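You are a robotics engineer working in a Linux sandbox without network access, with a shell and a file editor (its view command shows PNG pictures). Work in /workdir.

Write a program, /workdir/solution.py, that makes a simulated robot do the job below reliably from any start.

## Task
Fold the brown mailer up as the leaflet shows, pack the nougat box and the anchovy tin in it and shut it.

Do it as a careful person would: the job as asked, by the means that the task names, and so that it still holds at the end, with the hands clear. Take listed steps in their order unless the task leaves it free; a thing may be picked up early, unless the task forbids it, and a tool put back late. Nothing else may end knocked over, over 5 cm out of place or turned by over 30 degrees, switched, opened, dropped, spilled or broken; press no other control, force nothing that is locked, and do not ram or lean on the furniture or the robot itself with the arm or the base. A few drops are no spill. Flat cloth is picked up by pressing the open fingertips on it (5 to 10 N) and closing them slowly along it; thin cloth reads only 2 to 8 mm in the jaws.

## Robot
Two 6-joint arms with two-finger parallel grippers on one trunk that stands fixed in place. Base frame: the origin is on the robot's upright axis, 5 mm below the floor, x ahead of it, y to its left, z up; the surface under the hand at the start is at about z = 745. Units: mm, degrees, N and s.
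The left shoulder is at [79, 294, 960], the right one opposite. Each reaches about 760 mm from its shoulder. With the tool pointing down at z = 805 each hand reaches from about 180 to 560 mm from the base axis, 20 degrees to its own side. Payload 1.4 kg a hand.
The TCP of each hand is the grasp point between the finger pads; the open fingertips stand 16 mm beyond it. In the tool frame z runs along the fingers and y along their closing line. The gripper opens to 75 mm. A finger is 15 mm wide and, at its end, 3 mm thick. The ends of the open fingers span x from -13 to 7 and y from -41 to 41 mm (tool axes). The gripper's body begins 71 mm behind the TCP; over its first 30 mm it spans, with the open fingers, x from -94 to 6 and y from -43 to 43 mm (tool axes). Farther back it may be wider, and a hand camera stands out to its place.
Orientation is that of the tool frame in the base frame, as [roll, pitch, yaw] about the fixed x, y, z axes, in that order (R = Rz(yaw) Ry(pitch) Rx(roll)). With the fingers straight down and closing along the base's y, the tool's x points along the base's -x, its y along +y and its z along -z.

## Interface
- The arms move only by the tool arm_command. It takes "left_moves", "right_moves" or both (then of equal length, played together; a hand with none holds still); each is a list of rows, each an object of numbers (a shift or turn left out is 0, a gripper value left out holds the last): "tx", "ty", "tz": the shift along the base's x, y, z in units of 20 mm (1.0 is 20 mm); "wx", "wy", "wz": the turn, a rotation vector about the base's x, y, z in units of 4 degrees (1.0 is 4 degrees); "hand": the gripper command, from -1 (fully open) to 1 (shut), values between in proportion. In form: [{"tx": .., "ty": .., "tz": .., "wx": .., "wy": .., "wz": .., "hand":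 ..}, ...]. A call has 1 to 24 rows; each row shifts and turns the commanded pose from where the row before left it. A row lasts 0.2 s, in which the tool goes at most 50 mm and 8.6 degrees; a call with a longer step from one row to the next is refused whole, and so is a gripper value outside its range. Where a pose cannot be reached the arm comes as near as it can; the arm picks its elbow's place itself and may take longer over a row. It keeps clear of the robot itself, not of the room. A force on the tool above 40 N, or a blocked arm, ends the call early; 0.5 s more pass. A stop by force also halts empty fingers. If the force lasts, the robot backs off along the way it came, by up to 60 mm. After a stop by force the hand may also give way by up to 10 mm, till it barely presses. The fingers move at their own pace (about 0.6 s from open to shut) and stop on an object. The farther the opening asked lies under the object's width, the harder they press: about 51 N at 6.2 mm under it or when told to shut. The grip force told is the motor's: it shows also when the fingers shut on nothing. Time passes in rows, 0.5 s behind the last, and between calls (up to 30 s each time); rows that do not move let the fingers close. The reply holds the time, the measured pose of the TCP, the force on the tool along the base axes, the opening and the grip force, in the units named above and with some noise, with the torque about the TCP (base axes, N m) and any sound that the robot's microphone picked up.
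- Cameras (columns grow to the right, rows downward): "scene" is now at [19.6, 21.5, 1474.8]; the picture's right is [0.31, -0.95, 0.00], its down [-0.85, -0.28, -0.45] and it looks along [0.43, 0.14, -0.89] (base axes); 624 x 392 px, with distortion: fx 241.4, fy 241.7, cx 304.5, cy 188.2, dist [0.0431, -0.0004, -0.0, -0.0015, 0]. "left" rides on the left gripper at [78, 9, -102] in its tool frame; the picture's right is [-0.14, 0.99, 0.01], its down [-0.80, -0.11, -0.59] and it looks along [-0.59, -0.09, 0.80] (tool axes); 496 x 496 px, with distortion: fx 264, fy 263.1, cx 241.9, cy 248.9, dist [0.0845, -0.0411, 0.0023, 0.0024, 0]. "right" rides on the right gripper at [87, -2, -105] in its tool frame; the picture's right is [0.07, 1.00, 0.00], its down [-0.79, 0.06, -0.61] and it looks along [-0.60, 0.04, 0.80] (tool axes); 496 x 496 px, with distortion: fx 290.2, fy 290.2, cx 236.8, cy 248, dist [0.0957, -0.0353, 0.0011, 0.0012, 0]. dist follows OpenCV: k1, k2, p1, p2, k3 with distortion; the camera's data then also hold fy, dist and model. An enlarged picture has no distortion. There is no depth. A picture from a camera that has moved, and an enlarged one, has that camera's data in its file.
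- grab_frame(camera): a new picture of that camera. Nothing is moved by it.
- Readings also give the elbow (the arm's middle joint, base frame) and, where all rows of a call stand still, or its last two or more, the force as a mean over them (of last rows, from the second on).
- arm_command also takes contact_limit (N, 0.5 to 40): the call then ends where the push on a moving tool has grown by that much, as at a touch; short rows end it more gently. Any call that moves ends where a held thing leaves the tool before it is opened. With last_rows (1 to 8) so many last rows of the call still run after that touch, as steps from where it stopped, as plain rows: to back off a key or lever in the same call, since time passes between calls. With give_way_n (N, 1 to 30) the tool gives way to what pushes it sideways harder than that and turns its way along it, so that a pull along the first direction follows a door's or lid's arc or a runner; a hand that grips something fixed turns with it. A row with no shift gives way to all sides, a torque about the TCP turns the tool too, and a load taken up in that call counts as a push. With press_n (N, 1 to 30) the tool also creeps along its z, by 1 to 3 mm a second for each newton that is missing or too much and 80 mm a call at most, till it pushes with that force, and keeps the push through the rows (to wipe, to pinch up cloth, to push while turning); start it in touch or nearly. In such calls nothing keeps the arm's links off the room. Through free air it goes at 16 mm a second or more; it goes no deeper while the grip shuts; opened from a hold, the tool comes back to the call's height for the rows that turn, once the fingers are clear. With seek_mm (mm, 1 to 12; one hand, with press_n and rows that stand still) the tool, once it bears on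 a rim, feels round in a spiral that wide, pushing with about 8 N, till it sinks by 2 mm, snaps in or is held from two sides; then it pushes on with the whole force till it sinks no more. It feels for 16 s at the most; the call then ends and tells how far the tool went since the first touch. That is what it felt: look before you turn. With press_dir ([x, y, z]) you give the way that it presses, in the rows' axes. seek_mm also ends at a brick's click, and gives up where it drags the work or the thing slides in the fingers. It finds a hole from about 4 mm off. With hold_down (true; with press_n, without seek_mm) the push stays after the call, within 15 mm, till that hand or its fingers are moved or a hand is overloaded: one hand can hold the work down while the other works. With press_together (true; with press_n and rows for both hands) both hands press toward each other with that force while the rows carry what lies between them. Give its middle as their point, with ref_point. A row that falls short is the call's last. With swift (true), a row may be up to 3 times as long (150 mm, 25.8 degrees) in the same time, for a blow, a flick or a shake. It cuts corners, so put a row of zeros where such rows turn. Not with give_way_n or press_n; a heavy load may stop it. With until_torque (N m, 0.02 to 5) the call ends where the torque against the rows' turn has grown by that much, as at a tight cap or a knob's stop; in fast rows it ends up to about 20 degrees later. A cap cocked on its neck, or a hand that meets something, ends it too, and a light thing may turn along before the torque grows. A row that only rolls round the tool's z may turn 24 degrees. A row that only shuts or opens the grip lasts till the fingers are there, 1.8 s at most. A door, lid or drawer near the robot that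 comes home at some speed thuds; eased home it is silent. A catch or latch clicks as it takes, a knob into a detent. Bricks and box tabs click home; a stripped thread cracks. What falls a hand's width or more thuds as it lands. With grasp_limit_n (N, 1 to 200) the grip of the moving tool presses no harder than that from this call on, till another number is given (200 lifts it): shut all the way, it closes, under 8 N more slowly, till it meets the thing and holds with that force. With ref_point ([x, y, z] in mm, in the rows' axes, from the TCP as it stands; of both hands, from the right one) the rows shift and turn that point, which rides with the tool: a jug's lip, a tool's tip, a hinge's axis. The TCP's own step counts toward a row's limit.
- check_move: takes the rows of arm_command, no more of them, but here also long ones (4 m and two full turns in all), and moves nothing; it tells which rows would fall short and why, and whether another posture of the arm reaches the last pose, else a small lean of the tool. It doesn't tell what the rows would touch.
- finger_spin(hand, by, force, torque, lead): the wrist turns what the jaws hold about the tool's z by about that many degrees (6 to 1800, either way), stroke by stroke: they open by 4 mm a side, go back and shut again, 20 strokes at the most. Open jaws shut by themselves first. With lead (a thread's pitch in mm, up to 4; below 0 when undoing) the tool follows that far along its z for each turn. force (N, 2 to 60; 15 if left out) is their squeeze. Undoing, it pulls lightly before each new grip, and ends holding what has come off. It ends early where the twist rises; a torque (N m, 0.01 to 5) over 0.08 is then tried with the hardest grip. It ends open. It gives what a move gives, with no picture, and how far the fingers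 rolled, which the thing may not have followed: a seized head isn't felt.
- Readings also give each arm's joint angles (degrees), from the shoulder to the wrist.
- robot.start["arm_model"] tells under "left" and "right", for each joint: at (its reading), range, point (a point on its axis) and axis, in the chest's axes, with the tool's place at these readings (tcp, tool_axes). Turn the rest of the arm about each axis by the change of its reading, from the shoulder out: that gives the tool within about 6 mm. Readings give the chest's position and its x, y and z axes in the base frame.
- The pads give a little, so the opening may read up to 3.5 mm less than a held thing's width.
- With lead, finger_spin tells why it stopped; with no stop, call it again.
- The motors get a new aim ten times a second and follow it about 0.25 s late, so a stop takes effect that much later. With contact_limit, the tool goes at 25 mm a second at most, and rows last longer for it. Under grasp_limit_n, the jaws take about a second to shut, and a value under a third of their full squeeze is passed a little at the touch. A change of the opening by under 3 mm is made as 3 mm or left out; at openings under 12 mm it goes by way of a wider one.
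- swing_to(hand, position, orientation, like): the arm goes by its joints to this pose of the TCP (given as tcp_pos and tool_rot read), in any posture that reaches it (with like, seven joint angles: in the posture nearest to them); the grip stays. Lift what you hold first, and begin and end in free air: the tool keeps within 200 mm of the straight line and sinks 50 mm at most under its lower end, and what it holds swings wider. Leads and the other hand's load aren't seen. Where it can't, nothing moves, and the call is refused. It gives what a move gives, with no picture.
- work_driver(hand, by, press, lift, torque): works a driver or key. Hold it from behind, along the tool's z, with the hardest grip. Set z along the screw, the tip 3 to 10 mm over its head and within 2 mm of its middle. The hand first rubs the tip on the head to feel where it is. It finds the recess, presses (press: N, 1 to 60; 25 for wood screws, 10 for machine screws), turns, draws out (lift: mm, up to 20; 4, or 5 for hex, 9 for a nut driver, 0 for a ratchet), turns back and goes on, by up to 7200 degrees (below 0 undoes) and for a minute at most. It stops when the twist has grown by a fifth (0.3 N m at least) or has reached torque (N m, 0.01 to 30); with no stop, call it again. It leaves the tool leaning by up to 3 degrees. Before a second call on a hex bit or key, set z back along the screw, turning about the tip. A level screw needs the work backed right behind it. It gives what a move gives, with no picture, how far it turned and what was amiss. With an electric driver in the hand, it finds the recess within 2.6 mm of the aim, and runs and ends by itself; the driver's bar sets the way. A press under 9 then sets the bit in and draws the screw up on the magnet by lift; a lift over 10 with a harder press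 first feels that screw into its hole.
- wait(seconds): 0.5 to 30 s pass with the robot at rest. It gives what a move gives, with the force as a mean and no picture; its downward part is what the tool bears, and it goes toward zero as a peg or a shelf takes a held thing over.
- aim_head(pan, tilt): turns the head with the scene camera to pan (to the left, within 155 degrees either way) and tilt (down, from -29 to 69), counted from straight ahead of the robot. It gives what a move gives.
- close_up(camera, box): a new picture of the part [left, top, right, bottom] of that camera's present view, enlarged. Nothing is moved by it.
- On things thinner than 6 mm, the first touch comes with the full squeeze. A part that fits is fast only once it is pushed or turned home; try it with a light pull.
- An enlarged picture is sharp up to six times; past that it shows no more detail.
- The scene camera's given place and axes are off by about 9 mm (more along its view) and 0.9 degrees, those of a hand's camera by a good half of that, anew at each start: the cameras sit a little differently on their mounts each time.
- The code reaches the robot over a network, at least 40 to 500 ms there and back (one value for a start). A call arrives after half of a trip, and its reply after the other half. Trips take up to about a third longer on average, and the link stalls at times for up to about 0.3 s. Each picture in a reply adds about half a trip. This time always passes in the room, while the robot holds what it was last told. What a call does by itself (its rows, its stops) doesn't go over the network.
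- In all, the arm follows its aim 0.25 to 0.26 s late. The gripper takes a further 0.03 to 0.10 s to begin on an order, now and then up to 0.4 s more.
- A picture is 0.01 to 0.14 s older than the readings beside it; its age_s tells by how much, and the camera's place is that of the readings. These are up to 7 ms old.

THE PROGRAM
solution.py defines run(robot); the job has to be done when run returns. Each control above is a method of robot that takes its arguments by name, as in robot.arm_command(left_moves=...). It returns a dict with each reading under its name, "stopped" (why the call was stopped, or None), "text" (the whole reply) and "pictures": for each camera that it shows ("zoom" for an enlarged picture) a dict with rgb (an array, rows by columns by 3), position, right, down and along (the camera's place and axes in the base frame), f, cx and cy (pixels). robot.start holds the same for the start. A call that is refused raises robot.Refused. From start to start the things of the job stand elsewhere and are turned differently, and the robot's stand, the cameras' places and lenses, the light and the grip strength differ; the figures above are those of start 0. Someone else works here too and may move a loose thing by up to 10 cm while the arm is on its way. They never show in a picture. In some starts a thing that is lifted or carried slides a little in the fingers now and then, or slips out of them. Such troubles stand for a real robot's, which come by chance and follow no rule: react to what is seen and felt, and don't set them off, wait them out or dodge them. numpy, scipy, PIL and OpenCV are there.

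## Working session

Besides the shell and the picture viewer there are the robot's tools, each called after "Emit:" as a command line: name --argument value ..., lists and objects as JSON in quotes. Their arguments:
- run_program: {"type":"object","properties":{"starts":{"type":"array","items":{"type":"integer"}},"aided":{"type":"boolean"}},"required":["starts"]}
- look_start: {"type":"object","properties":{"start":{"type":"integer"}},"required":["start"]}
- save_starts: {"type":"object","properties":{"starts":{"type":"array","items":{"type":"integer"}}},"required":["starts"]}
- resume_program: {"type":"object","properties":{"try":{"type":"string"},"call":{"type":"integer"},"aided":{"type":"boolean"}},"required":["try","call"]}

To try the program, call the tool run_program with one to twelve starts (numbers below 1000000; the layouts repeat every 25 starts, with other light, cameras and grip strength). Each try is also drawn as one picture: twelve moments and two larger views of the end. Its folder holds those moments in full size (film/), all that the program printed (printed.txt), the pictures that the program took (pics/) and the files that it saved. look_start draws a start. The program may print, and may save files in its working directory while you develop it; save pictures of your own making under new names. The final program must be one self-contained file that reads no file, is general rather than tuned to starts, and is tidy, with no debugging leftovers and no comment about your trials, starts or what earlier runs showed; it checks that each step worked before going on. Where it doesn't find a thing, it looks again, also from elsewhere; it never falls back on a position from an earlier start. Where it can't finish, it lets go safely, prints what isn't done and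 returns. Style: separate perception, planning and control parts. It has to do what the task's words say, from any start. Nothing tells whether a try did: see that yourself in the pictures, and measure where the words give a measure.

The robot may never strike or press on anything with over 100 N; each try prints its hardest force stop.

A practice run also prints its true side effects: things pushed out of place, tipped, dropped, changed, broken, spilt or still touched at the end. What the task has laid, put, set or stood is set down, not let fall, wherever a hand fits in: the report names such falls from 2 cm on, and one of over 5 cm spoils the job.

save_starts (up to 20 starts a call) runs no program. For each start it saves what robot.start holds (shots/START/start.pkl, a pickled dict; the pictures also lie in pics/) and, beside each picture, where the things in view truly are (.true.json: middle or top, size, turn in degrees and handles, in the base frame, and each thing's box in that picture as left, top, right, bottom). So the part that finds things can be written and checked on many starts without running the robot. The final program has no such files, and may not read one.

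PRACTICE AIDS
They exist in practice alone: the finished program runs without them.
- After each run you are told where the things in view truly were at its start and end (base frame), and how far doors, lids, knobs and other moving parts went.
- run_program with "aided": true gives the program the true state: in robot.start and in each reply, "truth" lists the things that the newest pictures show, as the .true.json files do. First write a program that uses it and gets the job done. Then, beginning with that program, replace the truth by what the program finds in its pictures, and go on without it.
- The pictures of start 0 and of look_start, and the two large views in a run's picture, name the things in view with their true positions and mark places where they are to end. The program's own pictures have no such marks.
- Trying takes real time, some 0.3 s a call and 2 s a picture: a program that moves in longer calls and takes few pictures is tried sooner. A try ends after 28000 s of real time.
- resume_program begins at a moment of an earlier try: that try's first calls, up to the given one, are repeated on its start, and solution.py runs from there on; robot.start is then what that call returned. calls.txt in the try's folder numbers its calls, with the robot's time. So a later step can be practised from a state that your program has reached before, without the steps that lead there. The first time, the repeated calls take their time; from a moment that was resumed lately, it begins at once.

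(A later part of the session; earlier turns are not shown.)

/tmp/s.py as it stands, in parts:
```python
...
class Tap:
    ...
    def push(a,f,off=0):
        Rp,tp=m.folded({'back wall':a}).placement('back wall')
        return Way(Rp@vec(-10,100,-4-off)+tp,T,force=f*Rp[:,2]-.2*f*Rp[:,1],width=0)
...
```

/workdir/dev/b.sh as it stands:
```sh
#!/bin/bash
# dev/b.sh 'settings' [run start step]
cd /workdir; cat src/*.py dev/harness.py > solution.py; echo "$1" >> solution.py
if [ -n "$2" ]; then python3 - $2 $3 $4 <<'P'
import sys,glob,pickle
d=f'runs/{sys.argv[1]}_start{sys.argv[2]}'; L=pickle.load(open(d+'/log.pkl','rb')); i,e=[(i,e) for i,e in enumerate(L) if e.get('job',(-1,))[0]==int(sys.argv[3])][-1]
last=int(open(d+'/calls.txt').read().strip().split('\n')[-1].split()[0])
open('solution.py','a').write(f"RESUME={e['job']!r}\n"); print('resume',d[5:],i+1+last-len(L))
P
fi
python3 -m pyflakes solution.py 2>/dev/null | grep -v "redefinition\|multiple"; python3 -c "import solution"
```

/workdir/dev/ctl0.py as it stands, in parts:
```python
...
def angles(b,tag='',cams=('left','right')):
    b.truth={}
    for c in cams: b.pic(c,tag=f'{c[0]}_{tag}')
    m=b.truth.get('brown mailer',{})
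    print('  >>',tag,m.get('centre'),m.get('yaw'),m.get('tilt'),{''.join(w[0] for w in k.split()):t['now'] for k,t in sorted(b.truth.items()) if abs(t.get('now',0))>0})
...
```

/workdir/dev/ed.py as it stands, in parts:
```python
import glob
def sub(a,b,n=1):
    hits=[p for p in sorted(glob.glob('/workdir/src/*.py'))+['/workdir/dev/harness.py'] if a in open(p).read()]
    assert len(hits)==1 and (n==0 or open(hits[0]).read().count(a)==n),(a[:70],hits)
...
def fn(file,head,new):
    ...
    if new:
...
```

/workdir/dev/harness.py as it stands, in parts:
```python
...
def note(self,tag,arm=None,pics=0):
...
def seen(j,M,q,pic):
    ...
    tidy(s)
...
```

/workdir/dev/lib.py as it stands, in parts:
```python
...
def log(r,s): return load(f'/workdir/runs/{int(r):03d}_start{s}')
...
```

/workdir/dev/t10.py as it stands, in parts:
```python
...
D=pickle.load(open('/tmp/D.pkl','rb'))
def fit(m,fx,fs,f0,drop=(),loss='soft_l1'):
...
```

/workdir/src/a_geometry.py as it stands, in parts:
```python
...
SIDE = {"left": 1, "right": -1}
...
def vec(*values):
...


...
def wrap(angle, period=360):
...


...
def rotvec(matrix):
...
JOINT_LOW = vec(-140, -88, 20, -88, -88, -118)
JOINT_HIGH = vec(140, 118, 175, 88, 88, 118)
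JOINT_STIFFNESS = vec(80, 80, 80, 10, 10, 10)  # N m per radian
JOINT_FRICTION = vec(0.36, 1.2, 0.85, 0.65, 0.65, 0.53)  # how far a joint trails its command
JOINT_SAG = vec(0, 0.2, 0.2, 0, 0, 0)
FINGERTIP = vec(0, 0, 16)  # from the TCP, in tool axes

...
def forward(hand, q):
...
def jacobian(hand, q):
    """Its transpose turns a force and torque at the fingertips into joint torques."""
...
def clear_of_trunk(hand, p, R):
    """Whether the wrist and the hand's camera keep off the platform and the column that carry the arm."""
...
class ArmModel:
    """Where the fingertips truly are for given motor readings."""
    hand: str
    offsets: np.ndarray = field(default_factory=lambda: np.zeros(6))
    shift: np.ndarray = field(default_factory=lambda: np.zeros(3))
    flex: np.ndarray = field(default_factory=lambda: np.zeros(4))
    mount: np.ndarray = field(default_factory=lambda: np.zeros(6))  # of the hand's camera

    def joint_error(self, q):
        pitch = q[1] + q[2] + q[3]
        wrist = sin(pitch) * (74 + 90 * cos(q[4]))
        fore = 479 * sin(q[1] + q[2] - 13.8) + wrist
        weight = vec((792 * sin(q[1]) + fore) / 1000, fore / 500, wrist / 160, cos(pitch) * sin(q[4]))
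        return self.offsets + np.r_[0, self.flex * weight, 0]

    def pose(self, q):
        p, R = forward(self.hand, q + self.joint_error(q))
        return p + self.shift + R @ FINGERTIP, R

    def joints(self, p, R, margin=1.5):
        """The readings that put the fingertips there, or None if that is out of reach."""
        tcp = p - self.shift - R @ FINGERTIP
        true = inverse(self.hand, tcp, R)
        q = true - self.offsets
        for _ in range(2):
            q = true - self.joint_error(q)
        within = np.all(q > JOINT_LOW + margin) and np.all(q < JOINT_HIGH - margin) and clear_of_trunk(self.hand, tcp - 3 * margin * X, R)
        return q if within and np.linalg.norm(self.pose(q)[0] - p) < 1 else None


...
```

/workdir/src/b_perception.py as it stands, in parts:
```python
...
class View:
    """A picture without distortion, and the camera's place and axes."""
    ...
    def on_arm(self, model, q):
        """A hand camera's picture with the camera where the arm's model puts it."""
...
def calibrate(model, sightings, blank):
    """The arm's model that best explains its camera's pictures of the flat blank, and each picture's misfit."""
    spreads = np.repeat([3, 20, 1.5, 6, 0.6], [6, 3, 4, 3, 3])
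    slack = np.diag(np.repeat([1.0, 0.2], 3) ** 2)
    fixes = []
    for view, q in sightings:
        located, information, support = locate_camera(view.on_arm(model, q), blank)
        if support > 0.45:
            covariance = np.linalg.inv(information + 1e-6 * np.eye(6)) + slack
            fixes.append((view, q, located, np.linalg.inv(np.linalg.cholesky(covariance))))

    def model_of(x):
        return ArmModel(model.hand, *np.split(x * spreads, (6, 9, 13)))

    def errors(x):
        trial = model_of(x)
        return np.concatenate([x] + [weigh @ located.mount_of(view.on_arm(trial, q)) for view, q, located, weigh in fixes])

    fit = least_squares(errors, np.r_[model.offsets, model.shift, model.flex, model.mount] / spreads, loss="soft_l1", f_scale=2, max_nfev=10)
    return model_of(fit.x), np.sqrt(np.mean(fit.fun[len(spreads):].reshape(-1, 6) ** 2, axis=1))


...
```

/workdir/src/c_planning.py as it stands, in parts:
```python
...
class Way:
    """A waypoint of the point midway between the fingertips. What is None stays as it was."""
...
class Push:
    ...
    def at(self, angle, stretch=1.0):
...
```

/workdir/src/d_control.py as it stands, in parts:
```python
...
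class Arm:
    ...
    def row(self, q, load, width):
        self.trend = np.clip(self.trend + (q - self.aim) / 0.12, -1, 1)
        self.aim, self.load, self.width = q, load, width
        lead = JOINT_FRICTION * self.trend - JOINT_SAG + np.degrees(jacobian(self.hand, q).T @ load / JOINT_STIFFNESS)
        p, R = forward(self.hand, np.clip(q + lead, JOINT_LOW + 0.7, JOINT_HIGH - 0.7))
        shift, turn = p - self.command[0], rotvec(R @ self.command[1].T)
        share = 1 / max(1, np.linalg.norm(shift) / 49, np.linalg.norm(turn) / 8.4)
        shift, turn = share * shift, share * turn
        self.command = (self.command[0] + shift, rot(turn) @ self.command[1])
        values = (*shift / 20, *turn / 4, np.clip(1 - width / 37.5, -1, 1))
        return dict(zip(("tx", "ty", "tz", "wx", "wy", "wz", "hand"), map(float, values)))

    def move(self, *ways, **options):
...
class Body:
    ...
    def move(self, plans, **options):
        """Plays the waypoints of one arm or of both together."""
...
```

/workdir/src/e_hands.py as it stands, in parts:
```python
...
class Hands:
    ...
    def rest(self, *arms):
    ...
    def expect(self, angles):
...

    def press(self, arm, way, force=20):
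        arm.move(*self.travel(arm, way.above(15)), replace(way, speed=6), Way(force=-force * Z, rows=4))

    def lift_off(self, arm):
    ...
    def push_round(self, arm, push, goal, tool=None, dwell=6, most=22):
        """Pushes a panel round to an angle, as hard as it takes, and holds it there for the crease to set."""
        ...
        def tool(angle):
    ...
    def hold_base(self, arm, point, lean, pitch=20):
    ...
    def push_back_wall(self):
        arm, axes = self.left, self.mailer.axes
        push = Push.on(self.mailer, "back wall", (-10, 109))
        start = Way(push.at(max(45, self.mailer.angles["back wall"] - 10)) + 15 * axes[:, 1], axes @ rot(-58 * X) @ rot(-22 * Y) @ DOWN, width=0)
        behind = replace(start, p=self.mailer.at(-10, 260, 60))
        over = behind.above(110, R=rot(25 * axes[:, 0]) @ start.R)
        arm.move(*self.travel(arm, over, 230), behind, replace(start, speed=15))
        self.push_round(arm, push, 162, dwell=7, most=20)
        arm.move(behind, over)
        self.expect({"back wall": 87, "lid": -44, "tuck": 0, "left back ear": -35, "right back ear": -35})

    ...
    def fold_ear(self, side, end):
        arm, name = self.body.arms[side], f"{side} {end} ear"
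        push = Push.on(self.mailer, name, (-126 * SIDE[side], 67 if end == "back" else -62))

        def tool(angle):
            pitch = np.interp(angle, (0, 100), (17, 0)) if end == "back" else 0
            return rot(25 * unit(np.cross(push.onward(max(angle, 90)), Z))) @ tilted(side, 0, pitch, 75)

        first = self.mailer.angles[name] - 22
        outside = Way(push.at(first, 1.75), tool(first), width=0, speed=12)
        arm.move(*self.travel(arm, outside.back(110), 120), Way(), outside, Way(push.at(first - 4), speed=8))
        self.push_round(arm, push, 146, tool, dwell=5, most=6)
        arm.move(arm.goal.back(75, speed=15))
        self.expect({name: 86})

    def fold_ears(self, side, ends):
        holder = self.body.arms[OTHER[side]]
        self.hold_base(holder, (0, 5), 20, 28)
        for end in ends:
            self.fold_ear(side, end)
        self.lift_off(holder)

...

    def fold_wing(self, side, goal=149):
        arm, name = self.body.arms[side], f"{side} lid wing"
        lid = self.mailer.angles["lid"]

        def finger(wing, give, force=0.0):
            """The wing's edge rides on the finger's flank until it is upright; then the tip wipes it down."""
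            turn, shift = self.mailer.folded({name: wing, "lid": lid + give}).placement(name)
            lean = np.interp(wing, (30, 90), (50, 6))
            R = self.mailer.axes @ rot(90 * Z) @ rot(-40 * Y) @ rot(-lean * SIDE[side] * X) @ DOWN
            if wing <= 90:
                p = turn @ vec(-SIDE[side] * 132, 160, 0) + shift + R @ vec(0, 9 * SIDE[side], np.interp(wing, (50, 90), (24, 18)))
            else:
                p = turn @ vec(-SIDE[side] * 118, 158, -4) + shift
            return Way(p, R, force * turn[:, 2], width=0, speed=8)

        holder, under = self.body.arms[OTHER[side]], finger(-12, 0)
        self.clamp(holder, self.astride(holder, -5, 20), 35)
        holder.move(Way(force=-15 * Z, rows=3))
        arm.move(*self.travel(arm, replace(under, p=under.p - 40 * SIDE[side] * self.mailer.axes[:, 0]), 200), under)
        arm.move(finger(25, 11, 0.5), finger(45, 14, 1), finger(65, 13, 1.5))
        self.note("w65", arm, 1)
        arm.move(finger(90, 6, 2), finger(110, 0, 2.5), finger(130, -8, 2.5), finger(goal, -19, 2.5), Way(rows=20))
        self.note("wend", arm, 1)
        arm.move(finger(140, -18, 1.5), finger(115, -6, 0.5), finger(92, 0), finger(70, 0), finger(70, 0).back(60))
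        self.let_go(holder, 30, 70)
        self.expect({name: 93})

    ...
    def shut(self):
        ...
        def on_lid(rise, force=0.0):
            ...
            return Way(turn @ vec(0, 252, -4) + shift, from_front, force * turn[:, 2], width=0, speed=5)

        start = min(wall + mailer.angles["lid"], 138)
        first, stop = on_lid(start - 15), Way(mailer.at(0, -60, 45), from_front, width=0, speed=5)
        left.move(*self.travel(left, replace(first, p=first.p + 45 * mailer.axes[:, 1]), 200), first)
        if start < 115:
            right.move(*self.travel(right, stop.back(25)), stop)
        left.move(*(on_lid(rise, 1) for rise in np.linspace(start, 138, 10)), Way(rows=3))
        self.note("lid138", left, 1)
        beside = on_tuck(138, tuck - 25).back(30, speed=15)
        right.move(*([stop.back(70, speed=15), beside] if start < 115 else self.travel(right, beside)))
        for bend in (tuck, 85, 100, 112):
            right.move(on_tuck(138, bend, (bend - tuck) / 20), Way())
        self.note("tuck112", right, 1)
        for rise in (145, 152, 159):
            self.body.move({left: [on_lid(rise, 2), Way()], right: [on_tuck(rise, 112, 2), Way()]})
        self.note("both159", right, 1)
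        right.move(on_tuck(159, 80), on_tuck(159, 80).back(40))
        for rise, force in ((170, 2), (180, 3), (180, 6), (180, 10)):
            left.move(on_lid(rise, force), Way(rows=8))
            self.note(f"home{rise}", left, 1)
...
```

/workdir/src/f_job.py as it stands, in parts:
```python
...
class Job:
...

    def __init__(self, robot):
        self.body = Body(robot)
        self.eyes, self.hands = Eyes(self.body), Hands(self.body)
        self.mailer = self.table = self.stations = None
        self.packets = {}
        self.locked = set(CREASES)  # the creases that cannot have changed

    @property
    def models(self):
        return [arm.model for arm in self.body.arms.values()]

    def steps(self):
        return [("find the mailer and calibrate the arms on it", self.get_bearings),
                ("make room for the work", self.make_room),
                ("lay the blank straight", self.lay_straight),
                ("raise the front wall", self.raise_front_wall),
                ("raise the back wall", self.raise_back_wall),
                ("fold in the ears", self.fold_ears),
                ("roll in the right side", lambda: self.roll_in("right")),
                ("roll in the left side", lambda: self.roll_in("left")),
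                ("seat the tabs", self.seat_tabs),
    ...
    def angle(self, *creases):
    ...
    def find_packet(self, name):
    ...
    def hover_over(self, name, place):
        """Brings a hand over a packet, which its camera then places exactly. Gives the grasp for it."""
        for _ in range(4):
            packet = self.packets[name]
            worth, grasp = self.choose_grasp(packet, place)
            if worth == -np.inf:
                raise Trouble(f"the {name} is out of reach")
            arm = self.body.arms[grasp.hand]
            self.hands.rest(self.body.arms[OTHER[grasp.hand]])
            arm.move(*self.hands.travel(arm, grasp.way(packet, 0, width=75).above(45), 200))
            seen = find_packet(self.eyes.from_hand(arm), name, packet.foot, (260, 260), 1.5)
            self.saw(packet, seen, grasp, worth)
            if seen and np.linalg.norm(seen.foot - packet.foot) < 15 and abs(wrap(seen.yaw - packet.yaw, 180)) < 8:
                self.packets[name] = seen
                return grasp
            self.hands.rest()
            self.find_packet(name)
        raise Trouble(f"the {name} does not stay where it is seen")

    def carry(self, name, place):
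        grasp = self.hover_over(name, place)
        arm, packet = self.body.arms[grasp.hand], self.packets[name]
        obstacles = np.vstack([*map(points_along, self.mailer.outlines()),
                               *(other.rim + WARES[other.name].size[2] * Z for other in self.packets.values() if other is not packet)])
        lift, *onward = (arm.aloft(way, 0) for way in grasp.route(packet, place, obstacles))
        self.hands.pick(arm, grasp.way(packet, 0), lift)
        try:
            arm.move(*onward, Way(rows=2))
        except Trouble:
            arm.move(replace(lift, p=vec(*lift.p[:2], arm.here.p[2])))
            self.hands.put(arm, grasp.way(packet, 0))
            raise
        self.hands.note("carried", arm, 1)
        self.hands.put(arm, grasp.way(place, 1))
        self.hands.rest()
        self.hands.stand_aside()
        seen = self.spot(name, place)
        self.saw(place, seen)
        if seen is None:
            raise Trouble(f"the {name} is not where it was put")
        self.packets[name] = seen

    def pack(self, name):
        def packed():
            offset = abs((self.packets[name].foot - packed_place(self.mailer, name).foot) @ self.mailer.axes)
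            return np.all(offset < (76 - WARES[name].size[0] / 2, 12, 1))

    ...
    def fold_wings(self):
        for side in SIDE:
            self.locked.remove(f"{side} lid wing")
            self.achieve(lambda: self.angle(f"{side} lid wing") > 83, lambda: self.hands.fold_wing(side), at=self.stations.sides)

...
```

```bash
cd /workdir && python3 - <<'E'
exec(open('/workdir/dev/lib.py').read())
for r,s in((68,60),(66,35),(66,43)):
    L=log(r,s); E=[e for e in L if 'pic' in e and e['step']==0 and e['pic']['cam']=='right']
    print(s,[ (tuple(np.int32(e['state']['right_tcp_pos']).tolist()),round(float(np.linalg.norm(e['state']['right_ft_force'])))) for e in E][:9])
E
cat >> dev/t10.py <<'E'
E
python3 - <<'E'
src=open('/workdir/dev/t10.py').read().split('for k in((60')[0]; exec(src)
for k in((60,'right'),(35,'right')):
    m=ArmModel(**D[k][0]); n,mis=fit(m,D[k][1],.25,vec(.5,.45,.6,-.35),(0,1,6,7,8)); print(mis)
    for v,q,l,i,s,_ in D[k][1]:
        a=View(**v).on_arm(n,q); l=View(**l); print(q.round(),l.p-a.p,rotvec(l.R@a.R.T).round(2).tolist())
E
```

```text
60 [((373, 3, 944), 5), ((405, 79, 927), 7), ((406, 35, 871), 5), ((402, -9, 883), 4), ((403, -57, 939), 3), ((394, 102, 934), 6), ((387, 149, 942), 10), ((367, 79, 883), 4), ((374, 90, 870), 1)]
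35 [((375, -1, 951), 8), ((405, 70, 935), 8), ((404, 25, 876), 6), ((397, -9, 877), 5), ((399, -58, 931), 4), ((388, 102, 925), 6), ((383, 159, 932), 9), ((371, 99, 877), 5), ((369, 100, 854), 3)]
43 [((353, -63, 984), 3), ((406, 39, 972), 3), ((405, -7, 912), 5), ((402, -74, 863), 3), ((407, -118, 922), 3), ((399, 36, 909), 6), ((395, 93, 917), 8), ((372, 33, 870), 9), ((384, 55, 850), 4)]
[0.2 0.8 0.5 0.5 0.5 0.3 1. ]
[ 40.  46.  49.  83.  -0. -40.] [-2.5 -0.1 -0.6] [0.28, -0.16, -0.92]
[ 44.  44.  57.  58.  -0. -46.] [-0.6 -1.4 -0.6] [-0.04, 0.23, -0.37]
[ 34.  30. 100.  16.  18. -45.] [-0.4  0.2  0.2] [-0.09, -0.01, -0.05]
[ 24.  23. 129. -28.  35. -53.] [ 0.4 -0.6 -0.6] [-0.05, -0.17, 0.38]
[ 19.  12. 117.   8.  40. -20.] [ 0.3  0.9 -0.3] [0.01, -0.09, 0.12]
[ 49.  29.  87.  26.  -7. -52.] [ 0.1 -0.8  0.8] [0.08, 0.05, 0.11]
[ 57.  58.  29.  70. -22. -54.] [-6.5 -5.9 -1.3] [0.14, 0.99, -0.99]
[ 51.  63.  30.  82. -10. -38.] [-8.6 -4.6 -1.7] [0.27, 0.52, -1.34]
[ 50.  63.  32.  76.  -1. -14.] [-8.9 -6.3 -1.5] [-0.13, 0.64, -1.21]
[ 42.  39.  82.  33.  10. -86.] [-1.   0.1 -0.4] [-0.17, 0.03, -0.03]
[  37.   32.   93.   31.   18. -115.] [-0.2 -0.  -0.3] [0.01, -0.0, -0.13]
[  49.   32.   90.   34.   -9. -116.] [1.6 0.6 0.7] [0.04, 0.1, -0.41]
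[0.2 0.7 0.5 0.5 0.5 0.5 1.1]
[ 40.  44.  49.  83.   0. -39.] [-1.4  0.1  0. ] [0.38, 0.04, -0.8]
[ 43.  42.  58.  59.   0. -45.] [ 0.8 -1.6  0.1] [-0.1, 0.29, -0.28]
[ 33.  29. 102.  17.  18. -44.] [0.  0.1 0.7] [-0.06, 0.0, 0.02]
[ 25.  23. 130. -29.  35. -53.] [ 0.2 -0.8  0.5] [-0.09, -0.06, 0.39]
[ 19.  13. 118.   7.  40. -20.] [ 0.4  0.7 -1. ] [0.06, -0.13, 0.13]
[ 49.  28.  89.  24.  -7. -52.] [-0.1 -0.8  1. ] [0.09, 0.08, 0.08]
[ 58.  61.  26.  71. -23. -55.] [-7.2 -6.4 -1.2] [0.08, 1.1, -1.02]
[ 52.  67.  23.  82. -10. -38.] [-8.9 -5.5 -1.4] [0.39, 0.95, -1.43]
[ 52.  70.  24.  79.  -2. -14.] [-10.5  -8.1  -1.7] [-0.16, 1.06, -1.35]
[ 42.  39.  84.  31.  10. -87.] [-0.5  0.5  0.1] [-0.26, 0.01, -0.02]
[  37.   32.   96.   29.   18. -115.] [-0.8 -0.1 -0.3] [-0.06, -0.16, -0.13]
[  49.   31.   94.   32.   -8. -114.] [ 1.3  0.4 -0.4] [0.05, 0.27, -0.47]
```

```bash
cd /workdir && python3 - <<'E'
exec(open('/workdir/dev/ed.py').read())
sub('''            if seen and np.linalg.norm(seen.foot - packet.foot) < 15 and abs(wrap(seen.yaw - packet.yaw, 180)) < 8:
                self.packets[name] = seen
                return grasp
            self.hands.rest()
            self.find_packet(name)
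''','''            if seen is None:
                self.hands.rest()
                self.find_packet(name)
                continue
            self.packets[name] = seen
            if np.linalg.norm(seen.foot - packet.foot) < 15 and abs(wrap(seen.yaw - packet.yaw, 180)) < 8:
                return grasp
''')
sub('''        lead = JOINT_FRICTION * self.trend - JOINT_SAG + np.degrees(jacobian(self.hand, q).T @ load / JOINT_STIFFNESS)
        p, R = forward(self.hand, np.clip(q + lead, JOINT_LOW + 0.7, JOINT_HIGH - 0.7))
''','''        unloaded, give = q + JOINT_FRICTION * self.trend - JOINT_SAG, np.degrees(jacobian(self.hand, q).T @ load / JOINT_STIFFNESS)
        for part in np.linspace(1, 0.5, 11):
            p, R = forward(self.hand, np.clip(unloaded + part * give, JOINT_LOW + 0.7, JOINT_HIGH - 0.7))
            if clear_of_trunk(self.hand, p, R):
                break
''')
sub('''replace(way, speed=6), Way(force=-force * Z, rows=4))
''','''replace(way, speed=6), Way(force=-0.7 * force * Z, rows=4))
        arm.move(Way(force=-min(force, 1.75 * force - arm.felt[2]) * Z, rows=2))
''')
sub('''    def press(self, arm, way, force=20):
''','''    def press(self, arm, way, force):
        """Presses the fingertips down, and no harder than it takes for the force to be felt."""
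''')
sub('''    @property
    def here(self):''','''    @property
    def felt(self):
        return self.body.readings[f"{self.hand}_ft_force"]

    @property
    def here(self):''')
sub('''self.hold_base(holder, (0, 5), 20, 28)''','''self.hold_base(holder, (15 * SIDE[side], 5), 20, 28)''')
sub('''67 if end == "back" else -62))''','''67 if end == "back" else -64))''')
sub('''        outside = Way(push.at(first, 1.75), tool(first), width=0, speed=12)''','''        outside = Way(push.at(first, 1.75) + 5 * Z, tool(first), width=0, speed=12)''')
sub('''def fold_wing(self, side, goal=149):
        arm, name = self.body.arms[side], f"{side} lid wing"
        lid = self.mailer.angles["lid"]
''','''def fold_wing(self, side):
        arm, name = self.body.arms[side], f"{side} lid wing"
        lid, goal = self.mailer.angles["lid"], 155 if self.mailer.angles[name] < 70 else 164
''')
sub('''self.angle(f"{side} lid wing") > 83''','''self.angle(f"{side} lid wing") > 86.5''')
sub('''self.expect({name: 93})''','''self.expect({name: 90})''')
sub('''        self.note("lid138", left, 1)
''','''        self.note("lid138", left, 1)
        if np.linalg.norm(left.here.p - left.goal.p) > 11:
            left.move(on_lid(138, 4), Way(rows=10), on_lid(138, 1.5))
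            self.note("lid138", left, 1)
''')
sub('''    flex: np.ndarray = field(default_factory=lambda: np.zeros(4))''','''    flex: np.ndarray = field(default_factory=lambda: np.zeros(4))  # beyond the usual''')
sub('''np.r_[0, self.flex * weight, 0]''','''np.r_[0, (LINK_FLEX + self.flex) * weight, 0]''')
sub('''FINGERTIP = ''','''LINK_FLEX = vec(0.5, 0.45, 0.6, -0.35)  # how far the middle joints give under the arm's weight, unseen by the motors
FINGERTIP = ''')
sub('''np.repeat([3, 20, 1.5, 6, 0.6]''','''np.repeat([3, 20, 0.3, 6, 0.6]''')
sub('''        self.push_round(arm, push, 162, dwell=7, most=20)
''','''        self.push_round(arm, push, 162, dwell=7, most=20)
        self.note("sprung", arm, 2)
''')
E
dev/b.sh ''
```

```text
(no output)
```

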